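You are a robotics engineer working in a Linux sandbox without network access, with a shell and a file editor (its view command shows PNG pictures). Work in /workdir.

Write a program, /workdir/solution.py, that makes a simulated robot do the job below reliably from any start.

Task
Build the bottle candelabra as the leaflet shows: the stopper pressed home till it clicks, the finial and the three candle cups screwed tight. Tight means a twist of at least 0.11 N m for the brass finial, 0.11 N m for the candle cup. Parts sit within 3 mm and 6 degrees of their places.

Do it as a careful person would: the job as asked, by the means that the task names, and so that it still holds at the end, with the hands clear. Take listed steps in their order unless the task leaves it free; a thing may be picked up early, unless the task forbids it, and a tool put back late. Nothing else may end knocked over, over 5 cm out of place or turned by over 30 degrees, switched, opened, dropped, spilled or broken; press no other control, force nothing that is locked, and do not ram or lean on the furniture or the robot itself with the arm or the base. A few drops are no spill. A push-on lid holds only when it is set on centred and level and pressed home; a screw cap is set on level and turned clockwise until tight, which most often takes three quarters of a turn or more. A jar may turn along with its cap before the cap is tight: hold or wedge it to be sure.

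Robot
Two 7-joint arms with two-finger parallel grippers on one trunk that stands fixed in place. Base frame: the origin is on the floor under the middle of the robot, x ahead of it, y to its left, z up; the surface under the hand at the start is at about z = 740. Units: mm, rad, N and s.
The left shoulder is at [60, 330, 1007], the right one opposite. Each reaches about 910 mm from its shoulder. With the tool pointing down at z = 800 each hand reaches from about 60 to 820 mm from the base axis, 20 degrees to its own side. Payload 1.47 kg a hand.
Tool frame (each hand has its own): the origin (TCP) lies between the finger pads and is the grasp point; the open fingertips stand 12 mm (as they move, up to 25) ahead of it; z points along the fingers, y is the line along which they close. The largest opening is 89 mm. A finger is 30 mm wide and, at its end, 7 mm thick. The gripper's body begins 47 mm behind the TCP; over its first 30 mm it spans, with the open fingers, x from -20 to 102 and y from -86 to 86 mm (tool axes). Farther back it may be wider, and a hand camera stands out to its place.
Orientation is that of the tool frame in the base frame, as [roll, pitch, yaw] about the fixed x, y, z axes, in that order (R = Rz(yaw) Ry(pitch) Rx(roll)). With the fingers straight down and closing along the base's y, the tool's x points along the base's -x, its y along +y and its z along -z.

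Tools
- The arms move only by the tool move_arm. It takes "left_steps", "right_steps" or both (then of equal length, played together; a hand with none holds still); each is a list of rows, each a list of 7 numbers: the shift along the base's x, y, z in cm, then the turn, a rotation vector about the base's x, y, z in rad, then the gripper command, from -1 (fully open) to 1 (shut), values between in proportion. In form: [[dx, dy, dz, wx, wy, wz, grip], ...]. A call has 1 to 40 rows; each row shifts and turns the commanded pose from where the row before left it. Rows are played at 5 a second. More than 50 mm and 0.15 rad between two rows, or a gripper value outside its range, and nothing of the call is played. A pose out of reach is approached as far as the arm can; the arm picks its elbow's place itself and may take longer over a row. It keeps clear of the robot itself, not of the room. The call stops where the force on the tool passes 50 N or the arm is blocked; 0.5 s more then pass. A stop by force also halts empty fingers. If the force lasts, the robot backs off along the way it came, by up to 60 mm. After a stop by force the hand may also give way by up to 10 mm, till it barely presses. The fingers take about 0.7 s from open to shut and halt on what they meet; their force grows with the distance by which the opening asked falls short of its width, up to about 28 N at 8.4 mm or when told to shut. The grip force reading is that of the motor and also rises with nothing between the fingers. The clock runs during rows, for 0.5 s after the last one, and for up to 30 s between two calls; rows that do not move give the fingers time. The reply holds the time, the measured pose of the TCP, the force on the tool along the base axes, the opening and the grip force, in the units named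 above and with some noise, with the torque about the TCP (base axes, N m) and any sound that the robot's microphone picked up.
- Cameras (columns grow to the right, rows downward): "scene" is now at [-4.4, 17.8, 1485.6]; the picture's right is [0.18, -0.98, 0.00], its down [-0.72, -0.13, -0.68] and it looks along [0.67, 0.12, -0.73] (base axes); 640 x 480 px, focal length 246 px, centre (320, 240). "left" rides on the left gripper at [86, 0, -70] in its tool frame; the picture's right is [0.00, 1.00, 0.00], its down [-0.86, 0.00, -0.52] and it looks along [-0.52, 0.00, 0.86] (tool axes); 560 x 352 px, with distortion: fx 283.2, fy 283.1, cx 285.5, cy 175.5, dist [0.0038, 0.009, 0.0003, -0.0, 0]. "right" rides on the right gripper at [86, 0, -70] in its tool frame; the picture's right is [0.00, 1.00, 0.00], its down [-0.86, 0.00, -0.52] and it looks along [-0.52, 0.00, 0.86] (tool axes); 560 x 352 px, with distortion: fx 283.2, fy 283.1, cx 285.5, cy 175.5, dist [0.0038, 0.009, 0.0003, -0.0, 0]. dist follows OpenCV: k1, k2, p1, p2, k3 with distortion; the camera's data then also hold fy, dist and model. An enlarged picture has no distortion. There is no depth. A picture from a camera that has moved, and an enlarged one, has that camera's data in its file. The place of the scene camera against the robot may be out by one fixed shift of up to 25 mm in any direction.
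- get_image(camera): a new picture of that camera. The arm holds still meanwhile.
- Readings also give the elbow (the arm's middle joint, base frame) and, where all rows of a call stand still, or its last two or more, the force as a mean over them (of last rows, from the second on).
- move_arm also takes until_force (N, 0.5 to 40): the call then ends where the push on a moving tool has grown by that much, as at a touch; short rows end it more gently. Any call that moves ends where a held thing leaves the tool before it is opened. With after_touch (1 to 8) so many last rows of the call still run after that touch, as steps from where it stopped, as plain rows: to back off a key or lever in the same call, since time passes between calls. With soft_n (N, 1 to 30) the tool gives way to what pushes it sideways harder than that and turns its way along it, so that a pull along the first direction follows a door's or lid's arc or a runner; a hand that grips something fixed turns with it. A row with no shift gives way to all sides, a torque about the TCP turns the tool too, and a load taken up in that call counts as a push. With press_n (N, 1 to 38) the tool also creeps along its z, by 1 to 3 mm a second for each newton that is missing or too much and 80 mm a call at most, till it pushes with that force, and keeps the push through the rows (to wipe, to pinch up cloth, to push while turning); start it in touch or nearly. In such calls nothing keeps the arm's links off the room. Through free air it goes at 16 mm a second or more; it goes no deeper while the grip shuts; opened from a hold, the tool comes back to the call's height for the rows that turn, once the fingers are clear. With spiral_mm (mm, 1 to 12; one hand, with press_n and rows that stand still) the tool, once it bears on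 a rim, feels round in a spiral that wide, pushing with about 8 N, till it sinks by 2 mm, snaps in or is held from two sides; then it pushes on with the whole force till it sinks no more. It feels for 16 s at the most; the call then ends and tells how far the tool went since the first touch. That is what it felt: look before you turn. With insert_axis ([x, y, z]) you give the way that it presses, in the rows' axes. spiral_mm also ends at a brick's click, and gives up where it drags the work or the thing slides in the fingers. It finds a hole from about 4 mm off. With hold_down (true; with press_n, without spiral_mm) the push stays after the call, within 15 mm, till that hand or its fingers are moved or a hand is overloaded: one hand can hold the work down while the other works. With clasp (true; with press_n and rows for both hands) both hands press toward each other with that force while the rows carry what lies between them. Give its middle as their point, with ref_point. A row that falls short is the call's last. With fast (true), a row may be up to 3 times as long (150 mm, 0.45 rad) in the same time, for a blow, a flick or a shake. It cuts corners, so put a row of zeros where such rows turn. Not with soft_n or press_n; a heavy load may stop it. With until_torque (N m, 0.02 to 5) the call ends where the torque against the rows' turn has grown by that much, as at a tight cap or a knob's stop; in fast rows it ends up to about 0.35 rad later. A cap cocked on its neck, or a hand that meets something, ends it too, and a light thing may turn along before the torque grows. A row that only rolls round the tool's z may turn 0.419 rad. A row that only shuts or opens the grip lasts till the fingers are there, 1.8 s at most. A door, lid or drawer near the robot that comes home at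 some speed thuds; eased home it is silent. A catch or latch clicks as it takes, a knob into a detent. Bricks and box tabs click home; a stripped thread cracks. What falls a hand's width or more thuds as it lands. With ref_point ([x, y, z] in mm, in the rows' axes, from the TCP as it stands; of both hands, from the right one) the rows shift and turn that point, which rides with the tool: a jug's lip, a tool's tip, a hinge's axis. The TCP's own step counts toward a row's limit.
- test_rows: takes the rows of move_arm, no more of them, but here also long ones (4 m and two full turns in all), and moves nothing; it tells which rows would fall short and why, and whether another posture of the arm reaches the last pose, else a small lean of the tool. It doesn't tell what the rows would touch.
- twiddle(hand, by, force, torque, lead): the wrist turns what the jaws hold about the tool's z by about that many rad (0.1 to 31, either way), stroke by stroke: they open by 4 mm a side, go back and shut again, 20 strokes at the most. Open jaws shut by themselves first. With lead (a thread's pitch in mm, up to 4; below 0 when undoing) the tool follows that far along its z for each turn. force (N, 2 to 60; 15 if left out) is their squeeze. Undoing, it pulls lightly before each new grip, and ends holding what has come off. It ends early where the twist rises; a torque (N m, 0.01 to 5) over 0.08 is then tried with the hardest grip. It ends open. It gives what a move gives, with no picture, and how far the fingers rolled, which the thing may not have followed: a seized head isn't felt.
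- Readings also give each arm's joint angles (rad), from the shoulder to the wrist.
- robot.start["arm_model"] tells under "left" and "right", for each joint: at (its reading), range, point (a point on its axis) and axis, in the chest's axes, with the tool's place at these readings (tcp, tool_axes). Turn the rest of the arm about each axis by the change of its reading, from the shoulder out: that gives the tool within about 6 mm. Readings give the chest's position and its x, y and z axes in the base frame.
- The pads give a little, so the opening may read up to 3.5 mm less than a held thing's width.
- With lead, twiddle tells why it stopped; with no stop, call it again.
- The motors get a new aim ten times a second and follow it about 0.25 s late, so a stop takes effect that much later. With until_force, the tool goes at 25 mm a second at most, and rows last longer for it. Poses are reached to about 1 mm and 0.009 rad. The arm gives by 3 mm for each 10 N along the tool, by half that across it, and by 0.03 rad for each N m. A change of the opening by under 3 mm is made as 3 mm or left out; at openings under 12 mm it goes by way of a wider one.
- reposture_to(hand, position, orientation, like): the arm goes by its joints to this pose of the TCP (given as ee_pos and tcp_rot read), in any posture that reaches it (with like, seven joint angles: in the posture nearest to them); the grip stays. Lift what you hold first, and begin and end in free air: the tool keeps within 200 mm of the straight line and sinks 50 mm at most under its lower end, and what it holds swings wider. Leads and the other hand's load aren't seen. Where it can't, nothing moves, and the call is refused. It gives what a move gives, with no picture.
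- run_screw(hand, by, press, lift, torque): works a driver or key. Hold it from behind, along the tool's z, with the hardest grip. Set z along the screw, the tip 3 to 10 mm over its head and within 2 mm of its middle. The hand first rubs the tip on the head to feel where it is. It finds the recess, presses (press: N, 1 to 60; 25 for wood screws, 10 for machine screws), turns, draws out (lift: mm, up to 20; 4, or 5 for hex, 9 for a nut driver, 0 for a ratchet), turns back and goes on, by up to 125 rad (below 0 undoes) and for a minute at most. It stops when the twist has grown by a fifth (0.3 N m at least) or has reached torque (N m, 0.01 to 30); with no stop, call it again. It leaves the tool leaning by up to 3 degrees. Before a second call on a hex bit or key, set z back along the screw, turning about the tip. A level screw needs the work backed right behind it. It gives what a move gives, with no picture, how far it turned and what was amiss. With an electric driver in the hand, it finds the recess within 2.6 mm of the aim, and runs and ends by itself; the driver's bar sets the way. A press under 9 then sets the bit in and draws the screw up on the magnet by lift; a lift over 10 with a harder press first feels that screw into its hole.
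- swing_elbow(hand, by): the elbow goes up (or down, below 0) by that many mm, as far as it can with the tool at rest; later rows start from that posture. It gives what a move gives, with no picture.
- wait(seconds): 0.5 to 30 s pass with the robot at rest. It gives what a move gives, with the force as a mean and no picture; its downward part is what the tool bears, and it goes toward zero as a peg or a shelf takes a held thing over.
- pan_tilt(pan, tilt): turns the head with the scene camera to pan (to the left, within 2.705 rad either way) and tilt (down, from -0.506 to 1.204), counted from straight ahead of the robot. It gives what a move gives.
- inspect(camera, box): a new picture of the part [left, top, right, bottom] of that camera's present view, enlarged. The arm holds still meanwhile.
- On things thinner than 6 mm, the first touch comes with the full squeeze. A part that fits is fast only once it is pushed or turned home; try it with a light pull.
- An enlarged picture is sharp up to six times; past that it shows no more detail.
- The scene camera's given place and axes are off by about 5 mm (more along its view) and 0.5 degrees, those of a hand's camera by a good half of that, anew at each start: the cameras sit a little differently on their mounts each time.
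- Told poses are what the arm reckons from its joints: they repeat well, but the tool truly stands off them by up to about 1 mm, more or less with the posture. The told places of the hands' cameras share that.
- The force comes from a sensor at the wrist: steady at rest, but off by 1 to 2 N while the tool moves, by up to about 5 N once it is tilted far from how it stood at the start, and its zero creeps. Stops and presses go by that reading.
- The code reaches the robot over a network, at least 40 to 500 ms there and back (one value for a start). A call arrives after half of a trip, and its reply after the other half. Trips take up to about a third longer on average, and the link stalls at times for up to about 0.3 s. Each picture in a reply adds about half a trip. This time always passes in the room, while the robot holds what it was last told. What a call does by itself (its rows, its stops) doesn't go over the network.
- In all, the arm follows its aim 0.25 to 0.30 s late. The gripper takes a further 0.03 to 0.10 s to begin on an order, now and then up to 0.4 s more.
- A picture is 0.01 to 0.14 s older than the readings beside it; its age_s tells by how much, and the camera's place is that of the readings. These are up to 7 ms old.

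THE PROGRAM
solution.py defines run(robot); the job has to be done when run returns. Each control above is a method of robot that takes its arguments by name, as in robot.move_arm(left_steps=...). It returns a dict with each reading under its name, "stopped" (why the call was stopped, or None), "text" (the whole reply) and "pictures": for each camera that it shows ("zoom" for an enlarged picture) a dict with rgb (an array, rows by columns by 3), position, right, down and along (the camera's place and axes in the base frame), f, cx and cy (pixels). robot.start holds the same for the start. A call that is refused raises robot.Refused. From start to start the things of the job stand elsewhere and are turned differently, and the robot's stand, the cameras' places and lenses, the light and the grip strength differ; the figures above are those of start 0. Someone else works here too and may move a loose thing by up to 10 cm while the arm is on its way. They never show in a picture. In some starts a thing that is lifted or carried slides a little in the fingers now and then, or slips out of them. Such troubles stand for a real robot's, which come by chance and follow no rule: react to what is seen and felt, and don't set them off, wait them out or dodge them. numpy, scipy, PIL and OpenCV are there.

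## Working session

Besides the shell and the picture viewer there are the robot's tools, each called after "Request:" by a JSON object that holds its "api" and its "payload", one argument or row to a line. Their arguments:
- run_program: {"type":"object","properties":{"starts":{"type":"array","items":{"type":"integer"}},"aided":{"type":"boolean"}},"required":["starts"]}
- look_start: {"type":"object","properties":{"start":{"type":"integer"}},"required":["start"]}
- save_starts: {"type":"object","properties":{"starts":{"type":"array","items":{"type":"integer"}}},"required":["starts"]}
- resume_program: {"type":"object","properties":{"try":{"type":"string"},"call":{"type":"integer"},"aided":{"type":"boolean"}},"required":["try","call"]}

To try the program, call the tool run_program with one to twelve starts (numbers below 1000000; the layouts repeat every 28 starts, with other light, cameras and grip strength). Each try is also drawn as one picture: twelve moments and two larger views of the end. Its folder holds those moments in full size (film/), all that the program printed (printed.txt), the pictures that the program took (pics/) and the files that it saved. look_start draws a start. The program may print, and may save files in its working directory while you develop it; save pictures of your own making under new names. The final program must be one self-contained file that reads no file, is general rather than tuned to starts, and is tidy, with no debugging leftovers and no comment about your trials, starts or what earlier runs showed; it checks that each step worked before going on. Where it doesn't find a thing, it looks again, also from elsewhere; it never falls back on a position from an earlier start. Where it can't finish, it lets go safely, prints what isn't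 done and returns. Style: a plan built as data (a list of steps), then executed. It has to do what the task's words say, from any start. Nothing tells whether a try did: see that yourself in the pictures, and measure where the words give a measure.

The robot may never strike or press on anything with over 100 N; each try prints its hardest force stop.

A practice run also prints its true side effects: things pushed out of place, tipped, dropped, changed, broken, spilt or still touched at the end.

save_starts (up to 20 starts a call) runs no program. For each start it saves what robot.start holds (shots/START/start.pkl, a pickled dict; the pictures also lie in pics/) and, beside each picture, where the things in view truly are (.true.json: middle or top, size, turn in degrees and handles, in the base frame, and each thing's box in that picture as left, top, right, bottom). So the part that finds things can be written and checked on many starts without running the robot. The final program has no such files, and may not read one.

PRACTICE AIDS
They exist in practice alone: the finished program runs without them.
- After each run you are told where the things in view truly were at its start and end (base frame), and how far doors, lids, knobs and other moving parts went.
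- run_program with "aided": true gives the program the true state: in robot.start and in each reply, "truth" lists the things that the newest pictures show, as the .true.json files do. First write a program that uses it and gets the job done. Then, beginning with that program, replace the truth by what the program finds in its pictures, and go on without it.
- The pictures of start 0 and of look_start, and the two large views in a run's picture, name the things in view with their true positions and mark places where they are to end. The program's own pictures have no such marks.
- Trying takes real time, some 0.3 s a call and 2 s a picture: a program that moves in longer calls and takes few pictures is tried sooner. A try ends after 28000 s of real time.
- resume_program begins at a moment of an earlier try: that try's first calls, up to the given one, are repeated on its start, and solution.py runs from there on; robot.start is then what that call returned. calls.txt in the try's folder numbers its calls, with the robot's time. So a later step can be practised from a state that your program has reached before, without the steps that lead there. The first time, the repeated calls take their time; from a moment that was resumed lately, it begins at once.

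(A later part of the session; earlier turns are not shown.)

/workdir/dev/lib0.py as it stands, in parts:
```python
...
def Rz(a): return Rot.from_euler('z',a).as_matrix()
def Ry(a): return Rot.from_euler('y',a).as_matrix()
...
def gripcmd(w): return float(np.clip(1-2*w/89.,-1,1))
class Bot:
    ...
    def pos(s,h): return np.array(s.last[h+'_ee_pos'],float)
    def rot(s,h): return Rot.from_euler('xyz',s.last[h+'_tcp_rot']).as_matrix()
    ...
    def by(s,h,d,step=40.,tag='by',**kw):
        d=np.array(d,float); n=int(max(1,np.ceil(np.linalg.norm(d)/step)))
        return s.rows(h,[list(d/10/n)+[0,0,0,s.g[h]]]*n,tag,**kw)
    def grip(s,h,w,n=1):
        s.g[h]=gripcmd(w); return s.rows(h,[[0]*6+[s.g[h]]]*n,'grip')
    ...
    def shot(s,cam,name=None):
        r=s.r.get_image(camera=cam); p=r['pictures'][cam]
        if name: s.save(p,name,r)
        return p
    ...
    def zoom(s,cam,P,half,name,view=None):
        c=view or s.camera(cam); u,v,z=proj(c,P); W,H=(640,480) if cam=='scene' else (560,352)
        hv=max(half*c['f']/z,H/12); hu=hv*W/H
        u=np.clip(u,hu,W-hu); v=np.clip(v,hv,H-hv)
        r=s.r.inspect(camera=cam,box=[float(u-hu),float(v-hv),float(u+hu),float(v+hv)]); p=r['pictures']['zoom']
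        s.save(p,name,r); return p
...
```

View /tmp/b.png

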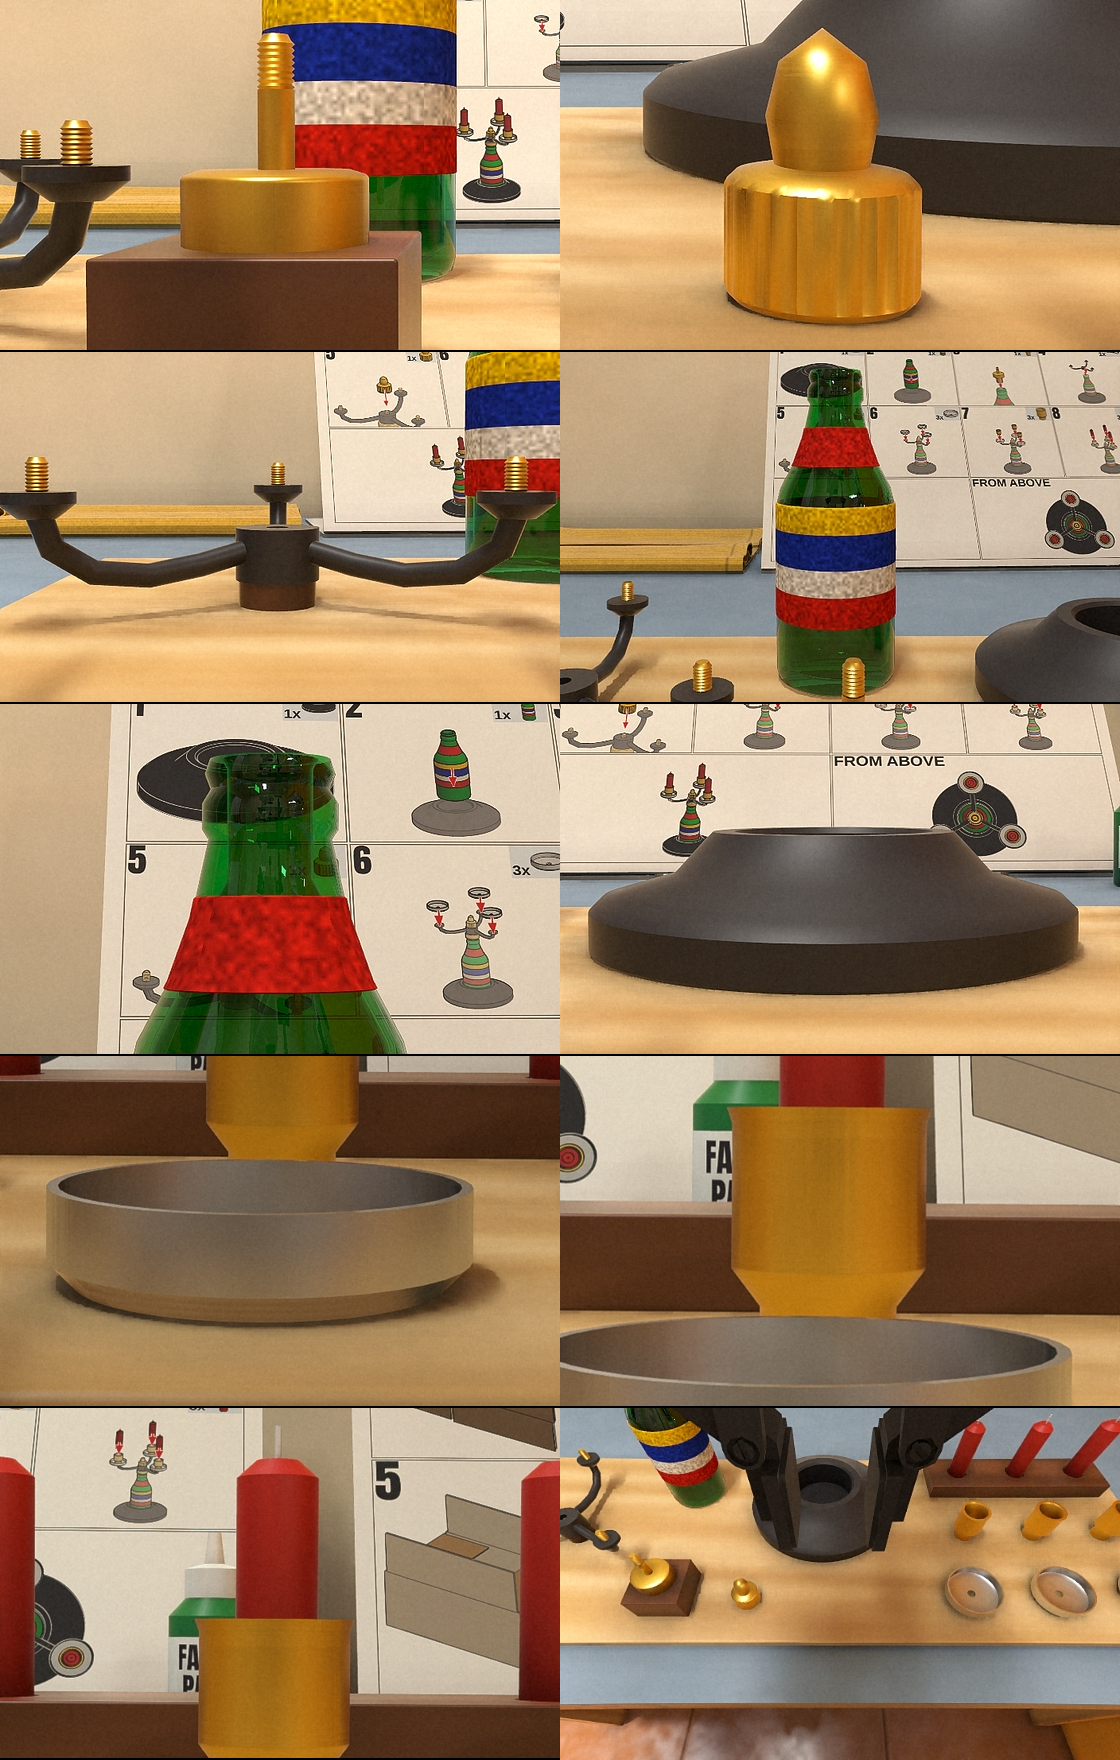

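```bash
cd /workdir; cat >> dev/lib0.py <<'E'
def ori(az,tilt=0.):
    a,t=np.radians(az),np.radians(tilt)
    return Rz(a)@Ry(-t)@np.diag([1.,-1.,-1.])
def azim(h,R):
    y=R[:,1]; a=np.degrees(np.arctan2(y[0],-y[1]))
    if h=='left' and a>120: a-=360
    if h=='right' and a<-120: a+=360
    return a
def tiltof(R): return np.degrees(np.arctan2(R[2,0],-R[2,2]))
def to(b,h,p,az,tilt=0.,step=40.,turn=8.,tag='to',**kw):
    p0,R0=b.pos(h),b.rot(h); a0,t0=azim(h,R0),tiltof(R0); p=np.array(p,float)
    n=int(max(1,np.ceil(np.linalg.norm(p-p0)/step),np.ceil(np.hypot(az-a0,tilt-t0)/turn)))
    rows=[];Rp=R0
    for i in range(1,n+1):
        R=ori(a0+(az-a0)*i/n,t0+(tilt-t0)*i/n)
        rows.append(list((p-p0)/n/10)+list(Rot.from_matrix(R@Rp.T).as_rotvec())+[b.g[h]]); Rp=R
    for i in range(0,n,40): b.rows(h,rows[i:i+40],tag,**kw)
def say(s,h,tag=''):
    r=s.last; R=s.rot(h)
    extra=[l[:150] for l in r['text'].split('\n') if not l.startswith(('left','right','chest','head','time','stopped'))]
    print(f"[{r['time']:.1f}] {tag} {h[0]} p={s.pos(h)} az={azim(h,R):.1f} t={tiltof(R):.1f} r={np.degrees(R[2,1]):.1f} F={r[h+'_ft_force']} T={r[h+'_torque']} w={r[h+'_width']} gf={r[h+'_gripper_force']} q4={r[h+'_joint angles'][3]:.2f} {(r['stopped'] or '')[:90]} {extra or ''}")
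Bot.say=say
def truth(s,names,cam='scene'):
    r=s.r.get_image(camera=cam)
    for x in r.get('truth') or []:
        if any(n in x['name'] for n in names): print('   T',x['name'],x.get('centre'),'yaw',x.get('yaw'),'tilt',x.get('tilt'),x.get('foot_top_z'),{k:v for k,v in x.items() if k not in('name','centre','yaw','tilt','foot_top_z','box','size')} or '')
Bot.truth=truth
E
cat > dev/e3.py <<'E'
def run(robot):
    b=Bot(robot)
    to(b,'right',[450,-250,1080],180)
    to(b,'right',[450,-250,1080],60)
    h='left'
    to(b,h,[560,200,1020],-60)
    b.grip(h,50)
    to(b,h,[710,210,950],-60)
    to(b,h,[710,210,905],-60)
    to(b,h,[710,210,905],-60)
    b.grip(h,0,2)
    b.by(h,[0,0,45],step=15)
    b.last=robot.wait(seconds=.5); b.say(h,'wait')
    b.truth(['bottle'])
    to(b,h,[685,70,948],-60,step=25)
    to(b,h,[685,70,948],-60)
    b.by(h,[0,0,-45],step=4,until_force=5)
    b.last=robot.wait(seconds=.5); b.say(h,'wait')
    b.truth(['bottle'])
    for s in (1,-1):
        b.rows(h,[[0,0,0,0,0,s*.1,1]]*3,'turn',until_torque=.3)
    b.grip(h,50)
    b.by(h,[0,0,40])
    b.truth(['bottle','foot'])
    # stopper
    to(b,h,[575,205,950],-60)
    to(b,h,[575,205,830],-60)
    to(b,h,[575,205,799],-60)
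    to(b,h,[575,205,799],-60)
    b.grip(h,0,2)
    b.by(h,[0,0,40],step=10)
    b.last=robot.wait(seconds=.5); b.say(h,'wait')
    b.truth(['stopper'])
    to(b,h,[575,205,970],-60)
    to(b,h,[685,70,965],-60)
    to(b,h,[685,70,965],-60)
    to(b,'right',[620,-40,1000],60,0)
    b.zoom('right',[685,70,915],40,'st0') if False else None
    b.truth(['stopper','bottle'])
    for F in (4,4,4,4,4,4):
        b.by(h,[0,0,-35],step=2,until_force=F)
        b.last=robot.wait(seconds=.5); b.say(h,'wait')
    b.truth(['stopper','bottle'])
E
sed -i "/620,-40,1000/d; /st0/d" dev/e3.py; cat dev/lib0.py dev/e3.py > solution.py
```

```text
(no output)
```

Request:
{"api": "run_program", "payload": {
  "starts": [1],
  "aided": true
}}

```text
start 1: the program ran to its end; ended at 62 s after 46 calls; force stops 0; side effects: candle stopper is still touched; picture: runs/007_start1/film.png
truly, at the start (base frame, mm): small banded bottle middle [710.0, 210.0, 824.0], turned 0.0 degrees; three-armed bracket middle [663.0, 315.0, 775.0], turned -90.0 degrees; drip pan middle [575.0, -65.0, 754.0], turned 0.0 degrees; short red candle middle [725.0, -80.0, 784.0], turned 0.0 degrees; drip pan middle [575.0, -143.0, 754.0], turned 0.0 degrees; short red candle middle [725.0, -145.0, 784.0], turned 0.0 degrees; drip pan middle [575.0, -221.0, 754.0], turned 0.0 degrees; short red candle middle [725.0, -210.0, 784.0], turned 0.0 degrees; brass stopper middle [575.0, 205.0, 779.0], turned 0.0 degrees; brass finial middle [570.0, 135.0, 765.0], turned 0.0 degrees; candle cup middle [647.0, -75.0, 765.0], turned 0.0 degrees; candle cup middle [647.0, -145.0, 765.0], turned 0.0 degrees; candle cup middle [647.0, -215.0, 765.0], turned 0.0 degrees; work board middle [650.0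, 70.0, 756.0], turned -90.0 degrees; iron foot middle [685.0, 70.0, 766.0], turned -90.0 degrees
truly, at the end (base frame, mm): small banded bottle middle [684.0, 70.0, 834.0], turned 0.0 degrees; three-armed bracket middle [663.0, 315.0, 775.0], turned -90.0 degrees; drip pan middle [575.0, -65.0, 754.0], turned 0.0 degrees; short red candle middle [725.0, -80.0, 784.0], turned 0.0 degrees; drip pan middle [575.0, -143.0, 754.0], turned 0.0 degrees; short red candle middle [725.0, -145.0, 784.0], turned 0.0 degrees; drip pan middle [575.0, -221.0, 754.0], turned 0.0 degrees; short red candle middle [725.0, -210.0, 784.0], turned 0.0 degrees; brass stopper middle [685.0, 70.0, 916.0], turned 0.0 degrees; brass finial middle [570.0, 135.0, 765.0], turned 0.0 degrees; candle cup middle [647.0, -75.0, 765.0], turned 0.0 degrees; candle cup middle [647.0, -145.0, 765.0], turned 0.0 degrees; candle cup middle [647.0, -215.0, 765.0], turned 0.0 degrees; iron foot middle [685.0, 70.0, 766.0], turned -90.0 degrees; work board middle [650.0, 70.0, 756.0], turned -90.0 degrees; green fabric paint middle [930.0, -120.0, 779.0], turned -90.0 degrees
=[0.0, 0.5, -0.9] T=[-0.06, -0.02, 0.01] w=29.6 gf=27.7 q4=0.82  
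[44.0] to l p=[685.2  69.3 965.2] az=-60.0 t=0.3 r=-0.2 F=[-0.1, 0.4, -0.5] T=[-0.05, -0.01, 0.01] w=29.6 gf=27.9 q4=0.83  
   T small banded bottle [684.0, 70.0, 834.0] yaw 0.0 tilt 0 [759.0, 909.0] 
   T brass stopper [685.0, 70.0, 945.0] yaw 0.0 tilt 0 [917.0, 973.0] 
[48.4] by l p=[684.9  69.6 936.1] az=-60.0 t=0.3 r=-0.1 F=[-0.3, 0.4, 0.8] T=[0.01, 0.0, 0.01] w=29.6 gf=27.6 q4=0.95 stopped in row 18 (left hand): the force on the tool changed by as much as was asked; the  
[49.5] wait l p=[684.9  69.6 936.1] az=-60.0 t=0.3 r=-0.1 F=[-0.4, 0.3, 0.5] T=[0.01, -0.01, 0.01] w=29.6 gf=27.8 q4=0.95  
[50.8] by l p=[684.9  69.6 936.1] az=-60.0 t=0.3 r=-0.1 F=[-0.4, 0.3, 0.7] T=[0.0, -0.01, 0.02] w=29.6 gf=27.8 q4=0.95 stopped in row 4 (left hand): the force on the tool changed by as much as was asked; the c 
[51.8] wait l p=[685.   69.6 936.1] az=-60.0 t=0.3 r=-0.1 F=[-0.4, 0.5, 0.5] T=[-0.02, -0.01, 0.01] w=29.6 gf=27.7 q4=0.95  
[53.2] by l p=[685.   69.6 936.1] az=-60.0 t=0.3 r=-0.1 F=[-0.4, 0.4, 0.6] T=[-0.01, -0.01, 0.01] w=29.6 gf=27.9 q4=0.94 stopped in row 4 (left hand): the force on the tool changed by as much as was asked; the c 
[54.2] wait l p=[685.   69.6 936.1] az=-60.0 t=0.3 r=-0.1 F=[-0.5, 0.4, 0.4] T=[-0.01, -0.01, 0.01] w=29.6 gf=28.4 q4=0.94  
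[55.6] by l p=[685.   69.5 936.1] az=-60.0 t=0.3 r=-0.1 F=[-0.3, 0.4, 0.8] T=[-0.01, -0.01, 0.01] w=29.6 gf=27.8 q4=0.94 stopped in row 4 (left hand): the force on the tool changed by as much as was asked; the c 
[56.6] wait l p=[685.1  69.5 936.1] az=-60.0 t=0.3 r=-0.1 F=[-0.3, 0.3, 0.5] T=[-0.01, 0.0, 0.01] w=29.6 gf=28.2 q4=0.94  
[58.0] by l p=[685.   69.5 936.1] az=-60.0 t=0.3 r=-0.1 F=[-0.3, 0.3, 0.7] T=[0.01, -0.02, 0.01] w=29.6 gf=27.9 q4=0.94 stopped in row 4 (left hand): the force on the tool changed by as much as was asked; the c 
[59.0] wait l p=[685.1  69.5 936.1] az=-60.0 t=0.3 r=-0.1 F=[-0.3, 0.4, 0.5] T=[-0.01, 0.0, 0.01] w=29.6 gf=28.0 q4=0.94  
[60.4] by l p=[685.1  69.5 936.1] az=-60.0 t=0.3 r=-0.1 F=[-0.2, 0.3, 0.6] T=[0.0, 0.01, 0.01] w=29.6 gf=27.6 q4=0.94 stopped in row 4 (left hand): the force on the tool changed by as much as was asked; the c 
[61.4] wait l p=[685.1  69.5 936.1] az=-60.0 t=0.3 r=-0.1 F=[-0.4, 0.4, 0.4] T=[-0.01, -0.01, 0.01] w=29.6 gf=28.1 q4=0.94  
   T small banded bottle [684.0, 70.0, 834.0] yaw 0.0 tilt 0 [759.0, 909.0] 
   T brass stopper [685.0, 70.0, 916.0] yaw 0.0 tilt 0 [888.0, 944.0]
```

```bash
cd /workdir; cat $(ls -d runs/* | tail -1)/printed.txt | head -42
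```

```text
[1.1] to r p=[ 449.6 -250.3 1080.1] az=179.7 t=0.1 r=-0.1 F=[-0.1, 0.3, 0.1] T=[-0.04, -0.02, 0.0] w=88.9 gf=0.0 q4=1.98  
[4.7] to r p=[ 450.  -250.  1079.8] az=60.1 t=-0.3 r=-0.0 F=[0.0, -0.1, 0.1] T=[0.01, 0.0, 0.0] w=88.9 gf=0.1 q4=1.99  
[8.3] to l p=[ 560.4  200.7 1020.2] az=-59.8 t=0.0 r=0.1 F=[-0.1, 0.1, 0.0] T=[-0.02, -0.01, -0.01] w=88.9 gf=0.1 q4=1.73  
[9.5] grip l p=[ 560.5  200.3 1020.1] az=-59.9 t=0.1 r=0.1 F=[-0.2, 0.1, 0.1] T=[-0.02, -0.01, 0.0] w=49.9 gf=0.0 q4=1.73  
[11.9] to l p=[709.  209.6 951.5] az=-59.9 t=0.1 r=0.1 F=[-0.1, 0.1, 0.1] T=[-0.01, -0.01, 0.0] w=49.9 gf=0.1 q4=1.05  
[13.1] to l p=[709.7 210.1 904.8] az=-59.9 t=0.1 r=0.1 F=[0.1, 0.1, 0.1] T=[-0.01, 0.02, 0.0] w=49.9 gf=0.0 q4=1.16  
[13.9] to l p=[710.8 210.4 904.8] az=-59.9 t=0.1 r=0.1 F=[0.1, 0.1, 0.2] T=[-0.02, 0.02, 0.0] w=49.9 gf=0.1 q4=1.15  
[16.1] grip l p=[710.7 210.  905.1] az=-60.0 t=-0.2 r=-0.1 F=[-0.4, -0.7, 1.9] T=[-0.09, 0.01, 0.0] w=26.9 gf=28.2 q4=1.15  
[17.3] by l p=[710.6 210.8 948.8] az=-59.9 t=-0.3 r=-0.1 F=[0.1, 0.1, -1.9] T=[-0.01, 0.02, 0.01] w=26.9 gf=27.5 q4=1.04  
[18.4] wait l p=[710.7 210.5 949. ] az=-60.0 t=-0.3 r=-0.1 F=[0.0, 0.1, -1.8] T=[-0.02, 0.01, 0.0] w=26.9 gf=28.0 q4=1.04  
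   T small banded bottle [710.0, 211.0, 868.0] yaw 0.0 tilt 0 [793.0, 943.0] 
[20.4] to l p=[685.2  69.6 948.2] az=-60.0 t=0.1 r=0.1 F=[-0.2, 0.2, -1.7] T=[-0.03, -0.01, 0.0] w=26.9 gf=27.7 q4=0.88  
[21.3] to l p=[685.2  69.8 948.2] az=-60.0 t=0.1 r=0.1 F=[0.1, 0.3, -1.6] T=[-0.04, 0.02, 0.0] w=26.9 gf=27.5 q4=0.88  
[24.1] by l p=[685.1  69.4 915. ] az=-60.1 t=0.3 r=0.0 F=[0.0, -0.6, -0.1] T=[-0.13, -0.02, -0.01] w=26.9 gf=27.8 q4=1.00 stopped in row 12 (left hand): the force on the tool changed by as much as was asked; the  
[25.2] wait l p=[685.2  69.6 915. ] az=-60.0 t=0.3 r=0.1 F=[-0.1, -0.9, 0.1] T=[-0.17, -0.02, -0.01] w=26.9 gf=28.0 q4=1.00  
   T small banded bottle [685.0, 70.0, 834.0] yaw 0.0 tilt 0 [759.0, 909.0] 
[26.5] turn l p=[684.9  70.3 915. ] az=-42.9 t=0.1 r=-0.4 F=[0.2, 0.3, 0.3] T=[-0.03, -0.01, 0.0] w=26.9 gf=28.2 q4=1.00  
[27.8] turn l p=[684.6  69.9 915. ] az=-60.0 t=0.1 r=-0.2 F=[0.1, -0.1, 0.0] T=[-0.02, 0.02, 0.01] w=26.9 gf=27.8 q4=1.01  
[29.0] grip l p=[684.6  69.9 914.9] az=-59.9 t=0.1 r=-0.2 F=[0.0, 0.2, 0.0] T=[-0.02, 0.0, 0.0] w=49.5 gf=0.1 q4=1.01  
[30.6] by l p=[684.5  70.3 953.9] az=-60.0 t=0.1 r=-0.2 F=[0.0, 0.3, 0.1] T=[-0.03, 0.01, 0.01] w=49.5 gf=0.1 q4=0.89  
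   T small banded bottle [684.0, 70.0, 834.0] yaw 0.0 tilt 0 [759.0, 909.0] 
   T iron foot [685.0, 70.0, 766.0] yaw -90.0 tilt 0 [749.0, 784.0] 
[33.1] to l p=[575.5 204.2 951. ] az=-60.0 t=0.0 r=-0.0 F=[0.0, 0.1, -0.2] T=[-0.01, 0.0, 0.0] w=49.5 gf=0.1 q4=1.82  
[34.6] to l p=[575.6 204.9 830.1] az=-60.0 t=-0.1 r=0.1 F=[0.0, 0.0, 0.0] T=[0.0, 0.01, 0.01] w=49.5 gf=0.2 q4=1.97  
[35.5] to l p=[574.9 205.7 798.9] az=-60.0 t=-0.1 r=-0.0 F=[0.1, 0.0, 0.1] T=[0.0, 0.02, 0.01] w=49.5 gf=0.0 q4=1.99  
[36.3] to l p=[574.9 204.5 799. ] az=-60.0 t=0.0 r=-0.0 F=[0.2, 0.2, -0.1] T=[-0.02, 0.04, 0.0] w=49.5 gf=0.0 q4=1.99  
[37.5] grip l p=[574.9 204.7 798.9] az=-60.0 t=0.0 r=-0.0 F=[0.2, 0.3, 0.0] T=[0.0, 0.04, 0.01] w=29.6 gf=28.7 q4=1.99  
[39.0] by l p=[574.5 204.5 839.2] az=-60.0 t=0.0 r=-0.0 F=[-0.1, 0.2, -0.4] T=[-0.01, -0.01, 0.0] w=29.6 gf=28.0 q4=1.97  
[40.0] wait l p=[574.5 204.6 838.9] az=-60.0 t=0.0 r=-0.0 F=[-0.1, 0.1, -0.5] T=[-0.01, 0.0, 0.0] w=29.6 gf=27.6 q4=1.97  
   T brass stopper [575.0, 205.0, 819.0] yaw 0.0 tilt 0 [791.0, 847.0] 
[41.5] to l p=[574.6 205.2 969.5] az=-60.0 t=-0.1 r=0.1 F=[-0.2, -0.1, -0.7] T=[0.03, -0.02, 0.01] w=29.6 gf=27.6 q4=1.79  
[43.2] to l p=[685.9  70.7 965.8] az=-59.9 t=0.2 r=-0.1 F=[0.0, 0.5, -0.9] T=[-0.06, -0.02, 0.01] w=29.6 gf=27.7 q4=0.82  
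[44.0] to l p=[685.2  69.3 965.2] az=-60.0 t=0.3 r=-0.2 F=[-0.1, 0.4, -0.5] T=[-0.05, -0.01, 0.01] w=29.6 gf=27.9 q4=0.83  
   T small banded bottle [684.0, 70.0, 834.0] yaw 0.0 tilt 0 [759.0, 909.0] 
   T brass stopper [685.0, 70.0, 945.0] yaw 0.0 tilt 0 [917.0, 973.0] 
[48.4] by l p=[684.9  69.6 936.1] az=-60.0 t=0.3 r=-0.1 F=[-0.3, 0.4, 0.8] T=[0.01, 0.0, 0.01] w=29.6 gf=27.6 q4=0.95 stopped in row 18 (left hand): the force on the tool changed by as much as was asked; the  
[49.5] wait l p=[684.9  69.6 936.1] az=-60.0 t=0.3 r=-0.1 F=[-0.4, 0.3, 0.5] T=[0.01, -0.01, 0.01] w=29.6 gf=27.8 q4=0.95  
[50.8] by l p=[684.9  69.6 936.1] az=-60.0 t=0.3 r=-0.1 F=[-0.4, 0.3, 0.7] T=[0.0, -0.01, 0.02] w=29.6 gf=27.8 q4=0.95 stopped in row 4 (left hand): the force on the tool changed by as much as was asked; the c 
[51.8] wait l p=[685.   69.6 936.1] az=-60.0 t=0.3 r=-0.1 F=[-0.4, 0.5, 0.5] T=[-0.02, -0.01, 0.01] w=29.6 gf=27.7 q4=0.95  
[53.2] by l p=[685.   69.6 936.1] az=-60.0 t=0.3 r=-0.1 F=[-0.4, 0.4, 0.6] T=[-0.01, -0.01, 0.01] w=29.6 gf=27.9 q4=0.94 stopped in row 4 (left hand): the force on the tool changed by as much as was asked; the c 
[54.2] wait l p=[685.   69.6 936.1] az=-60.0 t=0.3 r=-0.1 F=[-0.5, 0.4, 0.4] T=[-0.01, -0.01, 0.01] w=29.6 gf=28.4 q4=0.94  
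[55.6] by l p=[685.   69.5 936.1] az=-60.0 t=0.3 r=-0.1 F=[-0.3, 0.4, 0.8] T=[-0.01, -0.01, 0.01] w=29.6 gf=27.8 q4=0.94 stopped in row 4 (left hand): the force on the tool changed by as much as was asked; the c 
```

```bash
cd /workdir; cat > dev/e4.py <<'E'
def run(robot):
    b=Bot(robot)
    h='left'; b.g[h]=1.; b.g['right']=-1.
    for F in (8,14,20,26):
        b.by(h,[0,0,-12],step=1,until_force=F)
        if 'click' in b.last['text']: break
    print(b.last['text'])
    b.truth(['stopper','bottle'])
    b.grip(h,50)
    b.by(h,[0,0,45])
    # bracket by the arm that points to +x
    hub=np.array([645.,315.]); az=0; u=np.array([np.cos(np.radians(az)),np.sin(np.radians(az))])
    to(b,h,[600,250,1000],-30)
    b.grip(h,30)
    to(b,h,[*(hub+32*u),850],az)
    b.shot(h,'br0')
    to(b,h,[*(hub+32*u),779],az)
    b.grip(h,0,2)
    b.by(h,[0,0,25],step=5)
    b.last=robot.wait(seconds=.5); b.say(h,'wait')
    b.truth(['bracket'])
    b.shot(h,'br1')
    to(b,h,[*(hub+32*u),985],az)
    c=np.array([685.,70.])
    to(b,h,[*(c+32*u),975],az)
    b.truth(['bracket'])
E
cat dev/lib0.py dev/e4.py > solution.py
```

```text
(no output)
```

Request:
{"api": "resume_program", "payload": {
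  "try": "runs/007_start1",
  "call": 46,
  "aided": true
}}

```text
start 1: the program ran to its end; ended at 94 s after 20 calls; force stops 0; side effects: candle arms is still touched; picture: runs/008_start1/film.png
truly, at the start (base frame, mm): small banded bottle middle [710.0, 210.0, 824.0], turned 0.0 degrees; three-armed bracket middle [663.0, 315.0, 775.0], turned -90.0 degrees; drip pan middle [575.0, -65.0, 754.0], turned 0.0 degrees; short red candle middle [725.0, -80.0, 784.0], turned 0.0 degrees; drip pan middle [575.0, -143.0, 754.0], turned 0.0 degrees; short red candle middle [725.0, -145.0, 784.0], turned 0.0 degrees; drip pan middle [575.0, -221.0, 754.0], turned 0.0 degrees; short red candle middle [725.0, -210.0, 784.0], turned 0.0 degrees; brass stopper middle [575.0, 205.0, 779.0], turned 0.0 degrees; brass finial middle [570.0, 135.0, 765.0], turned 0.0 degrees; candle cup middle [647.0, -75.0, 765.0], turned 0.0 degrees; candle cup middle [647.0, -145.0, 765.0], turned 0.0 degrees; candle cup middle [647.0, -215.0, 765.0], turned 0.0 degrees; work board middle [650.0, 70.0, 756.0], turned -90.0 degrees; iron foot middle [685.0, 70.0, 766.0], turned -90.0 degrees
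truly, at the end (base frame, mm): small banded bottle middle [685.0, 69.0, 834.0], turned 0.0 degrees; three-armed bracket middle [697.0, 104.0, 972.0], turned -90.0 degrees; drip pan middle [575.0, -65.0, 754.0], turned 0.0 degrees; short red candle middle [725.0, -80.0, 784.0], turned 0.0 degrees; drip pan middle [575.0, -143.0, 754.0], turned 0.0 degrees; short red candle middle [725.0, -145.0, 784.0], turned 0.0 degrees; drip pan middle [575.0, -221.0, 754.0], turned 0.0 degrees; short red candle middle [725.0, -210.0, 784.0], turned 0.0 degrees; brass stopper middle [685.0, 69.0, 915.0], turned 0.0 degrees; brass finial middle [570.0, 135.0, 765.0], turned 0.0 degrees; candle cup middle [647.0, -75.0, 765.0], turned 0.0 degrees; candle cup middle [647.0, -145.0, 765.0], turned 0.0 degrees; candle cup middle [647.0, -215.0, 765.0], turned 0.0 degrees; iron foot middle [685.0, 70.0, 766.0], turned -90.0 degrees; work board middle [650.0, 70.0, 756.0], turned -90.0 degrees; green fabric paint middle [930.0, -120.0, 779.0], turned -90.0 degrees
2.3, 26.1] T=[0.04, 0.21, -0.01] w=29.6 gf=27.6 q4=0.97  ['heard: snap']
time: 73.2
left_ee_pos: [686.8, 67.7, 935.0]
left_tcp_rot: [-3.127, -0.019, -1.049]
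left_ft_force: [-3.9, 2.3, 26.1]
left_torque: [0.04, 0.21, -0.01]
left_width: 29.6
left_gripper_force: 27.6
left_joint angles: [0.476, 0.808, -0.154, 0.97, 0.115, 1.347, -0.702]
left_elbow: [284.0, 224.0, 1172.0]
right_ee_pos: [449.4, -249.8, 1080.0]
right_tcp_rot: [3.142, 0.004, 1.053]
right_ft_force: [-0.2, -0.1, 0.1]
right_torque: [0.03, -0.02, 0.02]
right_width: 88.9
right_gripper_force: 0.1
right_joint angles: [0.97, -0.347, -0.634, 1.99, -0.208, 1.443, -0.66]
right_elbow: [51.8, -397.0, 1297.0]
left joints allow a turn about the tool's z of: [2.443, -4.014]
chest position: [-0.7, 0.1, 1007.1]
chest axes: [[1.0, 0.0, 0.0007], [0.0, 1.0, 0.0], [-0.0007, 0.0, 1.0]]
head pan, tilt: [0.098, 0.805]
heard: snap
   T small banded bottle [686.0, 69.0, 834.0] yaw 0.0 tilt 1 [759.0, 910.0] 
   T brass stopper [687.0, 68.0, 915.0] yaw 0.0 tilt 1 [887.0, 944.0] 
[75.1] grip l p=[686.8  68.  935. ] az=-60.1 t=1.1 r=-0.8 F=[0.1, -0.1, 0.1] T=[0.02, 0.01, 0.0] w=50.3 gf=0.0 q4=0.97  
[76.9] by l p=[684.1  69.4 956. ] az=-60.1 t=0.2 r=-0.1 F=[0.0, 0.1, 0.2] T=[-0.01, 0.0, 0.0] w=50.3 gf=0.1 q4=0.88  
[79.7] to l p=[ 600.3  249.  1000.6] az=-30.1 t=0.0 r=0.1 F=[0.1, 0.1, 0.2] T=[0.0, 0.01, 0.0] w=50.3 gf=0.0 q4=1.64  
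[80.9] grip l p=[ 600.4  249.  1000.6] az=-30.1 t=0.0 r=0.1 F=[0.0, 0.1, 0.1] T=[-0.01, 0.01, 0.0] w=30.4 gf=0.0 q4=1.64  
[83.3] to l p=[676.7 315.6 850.9] az=0.2 t=0.0 r=-0.1 F=[0.0, 0.0, 0.2] T=[0.01, 0.0, 0.0] w=30.4 gf=0.1 q4=1.52  
[84.7] to l p=[677.4 315.4 778.9] az=-0.3 t=-0.2 r=-0.1 F=[0.0, 0.2, 0.1] T=[-0.02, 0.01, 0.0] w=30.4 gf=0.1 q4=1.56  
[86.9] grip l p=[677.6 315.1 779.1] az=-0.3 t=-0.2 r=-0.1 F=[-0.6, -0.2, 2.4] T=[0.01, 0.07, 0.01] w=6.6 gf=27.8 q4=1.56  
[88.5] by l p=[676.9 315.  802.9] az=-0.3 t=-0.1 r=-0.1 F=[0.1, 0.0, -1.1] T=[0.0, -0.02, 0.0] w=6.6 gf=27.5 q4=1.55  
[89.6] wait l p=[677.  315.1 802.7] az=-0.3 t=-0.1 r=-0.1 F=[0.1, 0.1, -1.1] T=[0.0, -0.02, 0.0] w=6.6 gf=27.7 q4=1.55  
   T three-armed bracket [663.0, 315.0, 798.0] yaw -90.0 tilt 0 [779.0, 817.0] 
[91.6] to l p=[677.  315.7 985. ] az=0.2 t=-0.3 r=-0.1 F=[0.3, 0.2, -2.0] T=[-0.01, 0.0, 0.0] w=6.6 gf=27.9 q4=1.28  
[93.8] to l p=[711.  103.6 976.1] az=0.1 t=0.2 r=0.6 F=[-0.2, -0.1, -1.5] T=[0.02, -0.06, 0.0] w=6.6 gf=27.7 q4=0.34  
   T three-armed bracket [697.0, 104.0, 972.0] yaw -90.0 tilt 1 [951.0, 992.0]
```

```bash
cd /workdir; cat $(ls -d runs/* | tail -1)/printed.txt | head -12; grep -i -E "click|sound|hear" $(ls -d runs/* | tail -1)/printed.txt
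```

```text
[63.8] by l p=[685.   69.4 936. ] az=-60.0 t=0.4 r=-0.2 F=[-0.5, 0.6, 0.7] T=[0.0, 0.04, 0.01] w=29.6 gf=28.3 q4=0.95 stopped in row 8 (left hand): the force on the tool changed by as much as was asked; the c 
[67.1] by l p=[685.4  69.2 936. ] az=-60.0 t=0.4 r=-0.0 F=[-0.2, 0.4, 1.2] T=[0.0, 0.01, 0.01] w=29.6 gf=27.7 q4=0.94 stopped in row 12 (left hand): the force on the tool changed by as much as was asked; the  
[70.1] by l p=[685.3  69.  935.8] az=-60.1 t=0.6 r=-0.5 F=[-1.9, 1.1, 14.0] T=[0.03, 0.11, 0.0] w=29.6 gf=28.0 q4=0.96  
[73.2] by l p=[686.8  67.7 935. ] az=-60.1 t=1.1 r=-0.8 F=[-3.9, 2.3, 26.1] T=[0.04, 0.21, -0.01] w=29.6 gf=27.6 q4=0.97  ['heard: snap']
time: 73.2
left_ee_pos: [686.8, 67.7, 935.0]
left_tcp_rot: [-3.127, -0.019, -1.049]
left_ft_force: [-3.9, 2.3, 26.1]
left_torque: [0.04, 0.21, -0.01]
left_width: 29.6
left_gripper_force: 27.6
left_joint angles: [0.476, 0.808, -0.154, 0.97, 0.115, 1.347, -0.702]
[73.2] by l p=[686.8  67.7 935. ] az=-60.1 t=1.1 r=-0.8 F=[-3.9, 2.3, 26.1] T=[0.04, 0.21, -0.01] w=29.6 gf=27.6 q4=0.97  ['heard: snap']
heard: snap
```

```bash
cd /workdir; cat runs/008_start1/calls.txt | tail -22 | head -12; grep -o "stopped in row.*" runs/006_start1/printed.txt | head -1; cat > dev/e5.py <<'E'
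def run(robot):
    b=Bot(robot)
    h='left'; b.g[h]=gripcmd(50); b.g['right']=-1.
    hub=np.array([645.,315.]); az=-60; u=-np.array([np.cos(np.radians(az)),np.sin(np.radians(az))])
    to(b,h,[620,250,1000],az)
    b.grip(h,30)
    to(b,h,[*(hub+32*u),850],az)
    to(b,h,[*(hub+32*u),779],az)
    off=b.pos(h)[:2]-hub
    b.grip(h,0,2)
    b.by(h,[0,0,25],step=5)
    b.truth(['bracket'])
    b.shot(h,'br1')
    to(b,h,[*(hub+32*u),985],az)
    c=np.array([685.,69.3])
    to(b,h,[*(c+off),985],az)
    to(b,h,[*(c+off),968],az)
    b.truth(['bracket'])
    b.shot(h,'br2')
    b.by(h,[0,0,-35],step=2,until_force=3)
    b.truth(['bracket','stopper'])
    b.grip(h,25)
    b.by(h,[0,0,50])
    b.truth(['bracket','stopper'])
    to(b,h,[570,135,1000],az)
    b.grip(h,45)
    to(b,h,[570,135,830],az)
    to(b,h,[570,135,776],az)
    off=b.pos(h)[:2]-[570,135]
    b.grip(h,0,2)
    b.by(h,[0,0,25],step=10)
    to(b,h,[570,135,1000],az)
    to(b,h,[*(c+off),990],az)
    to(b,h,[*(c+off),975],az)
    b.truth(['bracket','stopper','finial'])
    b.shot(h,'fi')
    b.by(h,[0,0,-20],step=1,until_force=3)
    b.truth(['bracket','stopper','finial'])
    print(b.last['text'])
E
cat dev/lib0.py dev/e5.py > solution.py
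```

```text
45 61.4 s wait
46 61.5 s get_image
47 63.8 s move_arm
48 67.1 s move_arm
49 70.1 s move_arm
50 73.2 s move_arm
51 73.2 s get_image
52 75.1 s move_arm
53 76.9 s move_arm
54 79.7 s move_arm
55 80.9 s move_arm
56 83.3 s move_arm
stopped in row 13 (left hand): the force on the tool changed by as much as was asked; the commanded pose now lies on the row's line, as far along as the tool got ["stopped in row 13 (left hand): the force on the tool changed by as much as was asked; the commanded pose now lies on the row's line, as far along as the tool got"]
```

Request:
{"api": "resume_program", "payload": {
  "try": "runs/008_start1",
  "call": 53,
  "aided": true
}}

```text
start 1: the program ran to its end; ended at 114 s after 31 calls; force stops 0; side effects: candle finial is still touched; picture: runs/009_start1/film.png
truly, at the start (base frame, mm): small banded bottle middle [710.0, 210.0, 824.0], turned 0.0 degrees; three-armed bracket middle [663.0, 315.0, 775.0], turned -90.0 degrees; drip pan middle [575.0, -65.0, 754.0], turned 0.0 degrees; short red candle middle [725.0, -80.0, 784.0], turned 0.0 degrees; drip pan middle [575.0, -143.0, 754.0], turned 0.0 degrees; short red candle middle [725.0, -145.0, 784.0], turned 0.0 degrees; drip pan middle [575.0, -221.0, 754.0], turned 0.0 degrees; short red candle middle [725.0, -210.0, 784.0], turned 0.0 degrees; brass stopper middle [575.0, 205.0, 779.0], turned 0.0 degrees; brass finial middle [570.0, 135.0, 765.0], turned 0.0 degrees; candle cup middle [647.0, -75.0, 765.0], turned 0.0 degrees; candle cup middle [647.0, -145.0, 765.0], turned 0.0 degrees; candle cup middle [647.0, -215.0, 765.0], turned 0.0 degrees; work board middle [650.0, 70.0, 756.0], turned -90.0 degrees; iron foot middle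 [685.0, 70.0, 766.0], turned -90.0 degrees
truly, at the end (base frame, mm): small banded bottle middle [686.0, 70.0, 834.0], turned 0.0 degrees; three-armed bracket middle [703.0, 69.0, 939.0], turned -90.0 degrees; drip pan middle [575.0, -65.0, 754.0], turned 0.0 degrees; short red candle middle [725.0, -80.0, 784.0], turned 0.0 degrees; drip pan middle [575.0, -143.0, 754.0], turned 0.0 degrees; short red candle middle [725.0, -145.0, 784.0], turned 0.0 degrees; drip pan middle [575.0, -221.0, 754.0], turned 0.0 degrees; short red candle middle [725.0, -210.0, 784.0], turned 0.0 degrees; brass stopper middle [685.0, 70.0, 915.0], turned 0.0 degrees; brass finial middle [685.0, 70.0, 959.0], turned 0.0 degrees; candle cup middle [647.0, -75.0, 765.0], turned 0.0 degrees; candle cup middle [647.0, -145.0, 765.0], turned 0.0 degrees; candle cup middle [647.0, -215.0, 765.0], turned 0.0 degrees; iron foot middle [685.0, 70.0, 766.0], turned -90.0 degrees; work board middle [650.0, 70.0, 756.0], turned -90.0 degrees; green fabric paint middle [930.0, -120.0, 779.0], turned -90.0 degrees
T=[0.01, 0.02, 0.0] w=45.2 gf=0.0 q4=1.64  
[102.4] to l p=[571.3 135.3 831.4] az=-60.1 t=-0.1 r=-0.0 F=[0.3, -0.1, 0.1] T=[0.02, 0.05, 0.0] w=45.2 gf=0.0 q4=1.90  
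[103.5] to l p=[569.6 134.9 774.7] az=-60.1 t=-0.2 r=-0.0 F=[0.2, 0.0, 0.2] T=[0.01, 0.03, 0.0] w=45.2 gf=0.1 q4=1.93  
[105.0] grip l p=[569.6 135.1 774.6] az=-60.1 t=-0.1 r=-0.0 F=[0.1, 0.1, 0.2] T=[0.01, 0.03, 0.0] w=21.8 gf=28.2 q4=1.93  
[106.2] by l p=[569.1 135.2 800.2] az=-60.1 t=-0.1 r=-0.0 F=[-0.2, 0.0, -0.5] T=[0.02, -0.02, 0.0] w=21.8 gf=27.6 q4=1.92  
[107.8] to l p=[569.9 134.6 999.2] az=-59.7 t=-0.1 r=0.3 F=[0.3, 0.1, -1.0] T=[-0.01, 0.04, 0.0] w=21.8 gf=28.0 q4=1.64  
[109.4] to l p=[684.9  69.2 989.9] az=-60.0 t=0.1 r=-0.2 F=[-0.4, -0.1, -0.4] T=[0.02, -0.03, -0.01] w=21.8 gf=27.9 q4=0.68  
[110.4] to l p=[685.   69.6 975.8] az=-60.2 t=0.2 r=-0.3 F=[-0.2, 0.0, -0.5] T=[0.01, -0.03, 0.0] w=21.8 gf=27.7 q4=0.78  
   T three-armed bracket [703.0, 69.0, 939.0] yaw -90.0 tilt 0 [920.0, 958.0] 
   T brass stopper [685.0, 69.0, 915.0] yaw 0.0 tilt 0 [887.0, 943.0] 
   T brass finial [685.0, 69.0, 966.0] yaw 0.0 tilt 1 [950.0, 982.0] 
[113.7] by l p=[685.1  69.9 968. ] az=-60.2 t=0.2 r=-0.2 F=[0.3, -0.1, 0.4] T=[0.0, -0.01, 0.01] w=21.8 gf=28.1 q4=0.82 stopped in row 12 (left hand): the force on the tool changed by as much as was asked; the  
   T three-armed bracket [703.0, 69.0, 939.0] yaw -90.0 tilt 0 [920.0, 959.0] 
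   T brass stopper [685.0, 70.0, 915.0] yaw 0.0 tilt 0 [887.0, 943.0] 
   T brass finial [685.0, 70.0, 959.0] yaw 0.0 tilt 0 [943.0, 975.0] 
time: 113.7
left_ee_pos: [685.1, 69.9, 968.0]
left_tcp_rot: [-3.138, -0.004, -1.051]
left_ft_force: [0.3, -0.1, 0.4]
left_torque: [0.0, -0.01, 0.01]
left_width: 21.8
left_gripper_force: 28.1
left_joint angles: [0.436, 0.833, -0.094, 0.822, 0.07, 1.484, -0.682]
left_elbow: [290.0, 228.0, 1165.1]
right_ee_pos: [450.3, -249.6, 1080.0]
right_tcp_rot: [3.142, 0.005, 1.053]
right_ft_force: [-0.1, 0.0, 0.1]
right_torque: [0.01, -0.02, 0.01]
right_width: 88.9
right_gripper_force: 0.0
right_joint angles: [0.969, -0.347, -0.632, 1.99, -0.206, 1.442, -0.66]
right_elbow: [51.8, -397.0, 1297.0]
left joints allow a turn about the tool's z of: [2.443, -3.84]
chest position: [-0.2, 0.0, 1007.0]
chest axes: [[1.0, 0.0, 0.0], [0.0, 1.0, 0.0], [0.0, 0.0, 1.0]]
head pan, tilt: [0.098, 0.805]
stopped in row 12 (left hand): the force on the tool changed by as much as was asked; the commanded pose now lies on the row's line, as far along as the tool got
```

```bash
cd /workdir; cat $(ls -d runs/* | tail -1)/printed.txt | head -24
```

```text
[79.3] to l p=[ 620.4  249.4 1000.7] az=-60.2 t=0.1 r=0.1 F=[0.0, 0.1, 0.1] T=[0.0, 0.0, 0.0] w=50.3 gf=0.1 q4=1.54  
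[81.4] grip l p=[ 620.1  250.1 1000.6] az=-60.2 t=0.0 r=0.1 F=[0.1, 0.1, 0.1] T=[-0.01, 0.01, 0.0] w=30.4 gf=0.0 q4=1.54  
[83.0] to l p=[629.7 342.3 850.2] az=-60.3 t=0.1 r=0.2 F=[-0.4, -0.2, 0.2] T=[0.04, -0.06, 0.0] w=30.4 gf=0.1 q4=1.77  
[84.1] to l p=[628.3 343.1 778.4] az=-59.7 t=-0.4 r=0.0 F=[-0.3, 0.1, 0.0] T=[0.0, -0.03, 0.0] w=30.4 gf=0.2 q4=1.81  
[85.5] grip l p=[628.2 342.9 779.4] az=-59.7 t=-0.4 r=0.0 F=[-0.5, 0.0, 0.1] T=[0.0, -0.02, -0.01] w=6.6 gf=28.3 q4=1.81  
[87.2] by l p=[628.  343.3 804.1] az=-59.7 t=-0.5 r=0.0 F=[0.0, 0.1, -1.3] T=[0.03, 0.03, -0.01] w=6.6 gf=27.9 q4=1.81  
   T three-armed bracket [663.0, 315.0, 799.0] yaw -90.0 tilt 0 [780.0, 819.0] 
[89.3] to l p=[629.7 342.7 985.6] az=-59.7 t=0.1 r=-0.2 F=[0.0, 0.1, -1.0] T=[0.03, 0.02, 0.0] w=6.6 gf=28.2 q4=1.57  
[91.3] to l p=[668.1  98.3 985.2] az=-60.1 t=0.3 r=-0.1 F=[0.1, 0.4, -0.6] T=[0.0, 0.01, 0.0] w=6.6 gf=28.1 q4=1.04  
[92.1] to l p=[667.9  96.6 967. ] az=-60.1 t=0.1 r=0.1 F=[0.0, -0.1, -1.0] T=[0.06, 0.02, 0.0] w=6.6 gf=27.6 q4=1.09  
   T three-armed bracket [702.0, 68.0, 963.0] yaw -90.0 tilt 1 [943.0, 983.0] 
[96.1] by l p=[668.8  97.1 943. ] az=-60.1 t=0.1 r=0.1 F=[0.0, 0.6, 0.5] T=[0.02, 0.02, 0.01] w=6.6 gf=27.7 q4=1.15 stopped in row 16 (left hand): the force on the tool changed by as much as was asked; the  
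   T three-armed bracket [703.0, 69.0, 939.0] yaw -90.0 tilt 1 [919.0, 959.0] 
   T brass stopper [685.0, 69.0, 915.0] yaw 0.0 tilt 0 [887.0, 943.0] 
[97.3] grip l p=[668.8  96.2 943.2] az=-60.1 t=0.1 r=0.1 F=[0.0, 0.1, 0.3] T=[0.0, 0.01, 0.0] w=25.4 gf=0.1 q4=1.15  
[98.4] by l p=[668.2  96.9 992.9] az=-60.1 t=0.1 r=0.1 F=[0.1, 0.0, 0.3] T=[0.02, 0.02, 0.0] w=25.4 gf=0.1 q4=0.99  
   T three-armed bracket [703.0, 69.0, 939.0] yaw -90.0 tilt 0 [920.0, 958.0] 
   T brass stopper [685.0, 69.0, 915.0] yaw 0.0 tilt 0 [887.0, 943.0] 
[99.8] to l p=[569.4 134.1 999.8] az=-60.1 t=-0.1 r=-0.1 F=[-0.2, -0.1, 0.2] T=[0.01, -0.01, 0.01] w=25.4 gf=0.1 q4=1.65  
[100.8] grip l p=[569.7 134.3 999.9] az=-60.1 t=-0.1 r=-0.0 F=[0.1, 0.0, 0.1] T=[0.01, 0.02, 0.0] w=45.2 gf=0.0 q4=1.64  
[102.4] to l p=[571.3 135.3 831.4] az=-60.1 t=-0.1 r=-0.0 F=[0.3, -0.1, 0.1] T=[0.02, 0.05, 0.0] w=45.2 gf=0.0 q4=1.90  
[103.5] to l p=[569.6 134.9 774.7] az=-60.1 t=-0.2 r=-0.0 F=[0.2, 0.0, 0.2] T=[0.01, 0.03, 0.0] w=45.2 gf=0.1 q4=1.93  
[105.0] grip l p=[569.6 135.1 774.6] az=-60.1 t=-0.1 r=-0.0 F=[0.1, 0.1, 0.2] T=[0.01, 0.03, 0.0] w=21.8 gf=28.2 q4=1.93  
[106.2] by l p=[569.1 135.2 800.2] az=-60.1 t=-0.1 r=-0.0 F=[-0.2, 0.0, -0.5] T=[0.02, -0.02, 0.0] w=21.8 gf=27.6 q4=1.92  
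```

```bash
cd /workdir; tail -3 runs/009_start1/calls.txt; cat > dev/e6.py <<'E'
def run(robot):
    b=Bot(robot)
    h='left'; b.g[h]=1.; b.g['right']=-1.
    for k in range(4):
        b.rows(h,[[0,0,0,0,0,-.13,1]]*4,'turn',press_n=3,until_torque=.2)
    b.truth(['bracket','finial'])
    b.grip(h,32)
    b.rows(h,[[0,0,0,0,0,.4,b.g[h]]]*8,'back')
    b.grip(h,0)
    for k in range(6):
        b.rows(h,[[0,0,0,0,0,-.13,1]]*4,'turn',press_n=3,until_torque=.2)
    b.truth(['bracket','finial'])
    b.grip(h,32)
    b.rows(h,[[0,0,0,0,0,.4,b.g[h]]]*8,'back')
    for k in range(2):
        b.last=robot.twiddle(hand=h,by=6.28,force=15,torque=.15,lead=1.); b.say(h,'tw'); print(b.last['text'].split('head pan')[1])
        b.truth(['bracket','finial'])
E
cat dev/lib0.py dev/e6.py > solution.py
```

```text
82 110.6 s get_image
83 113.7 s move_arm
84 113.8 s get_image
```

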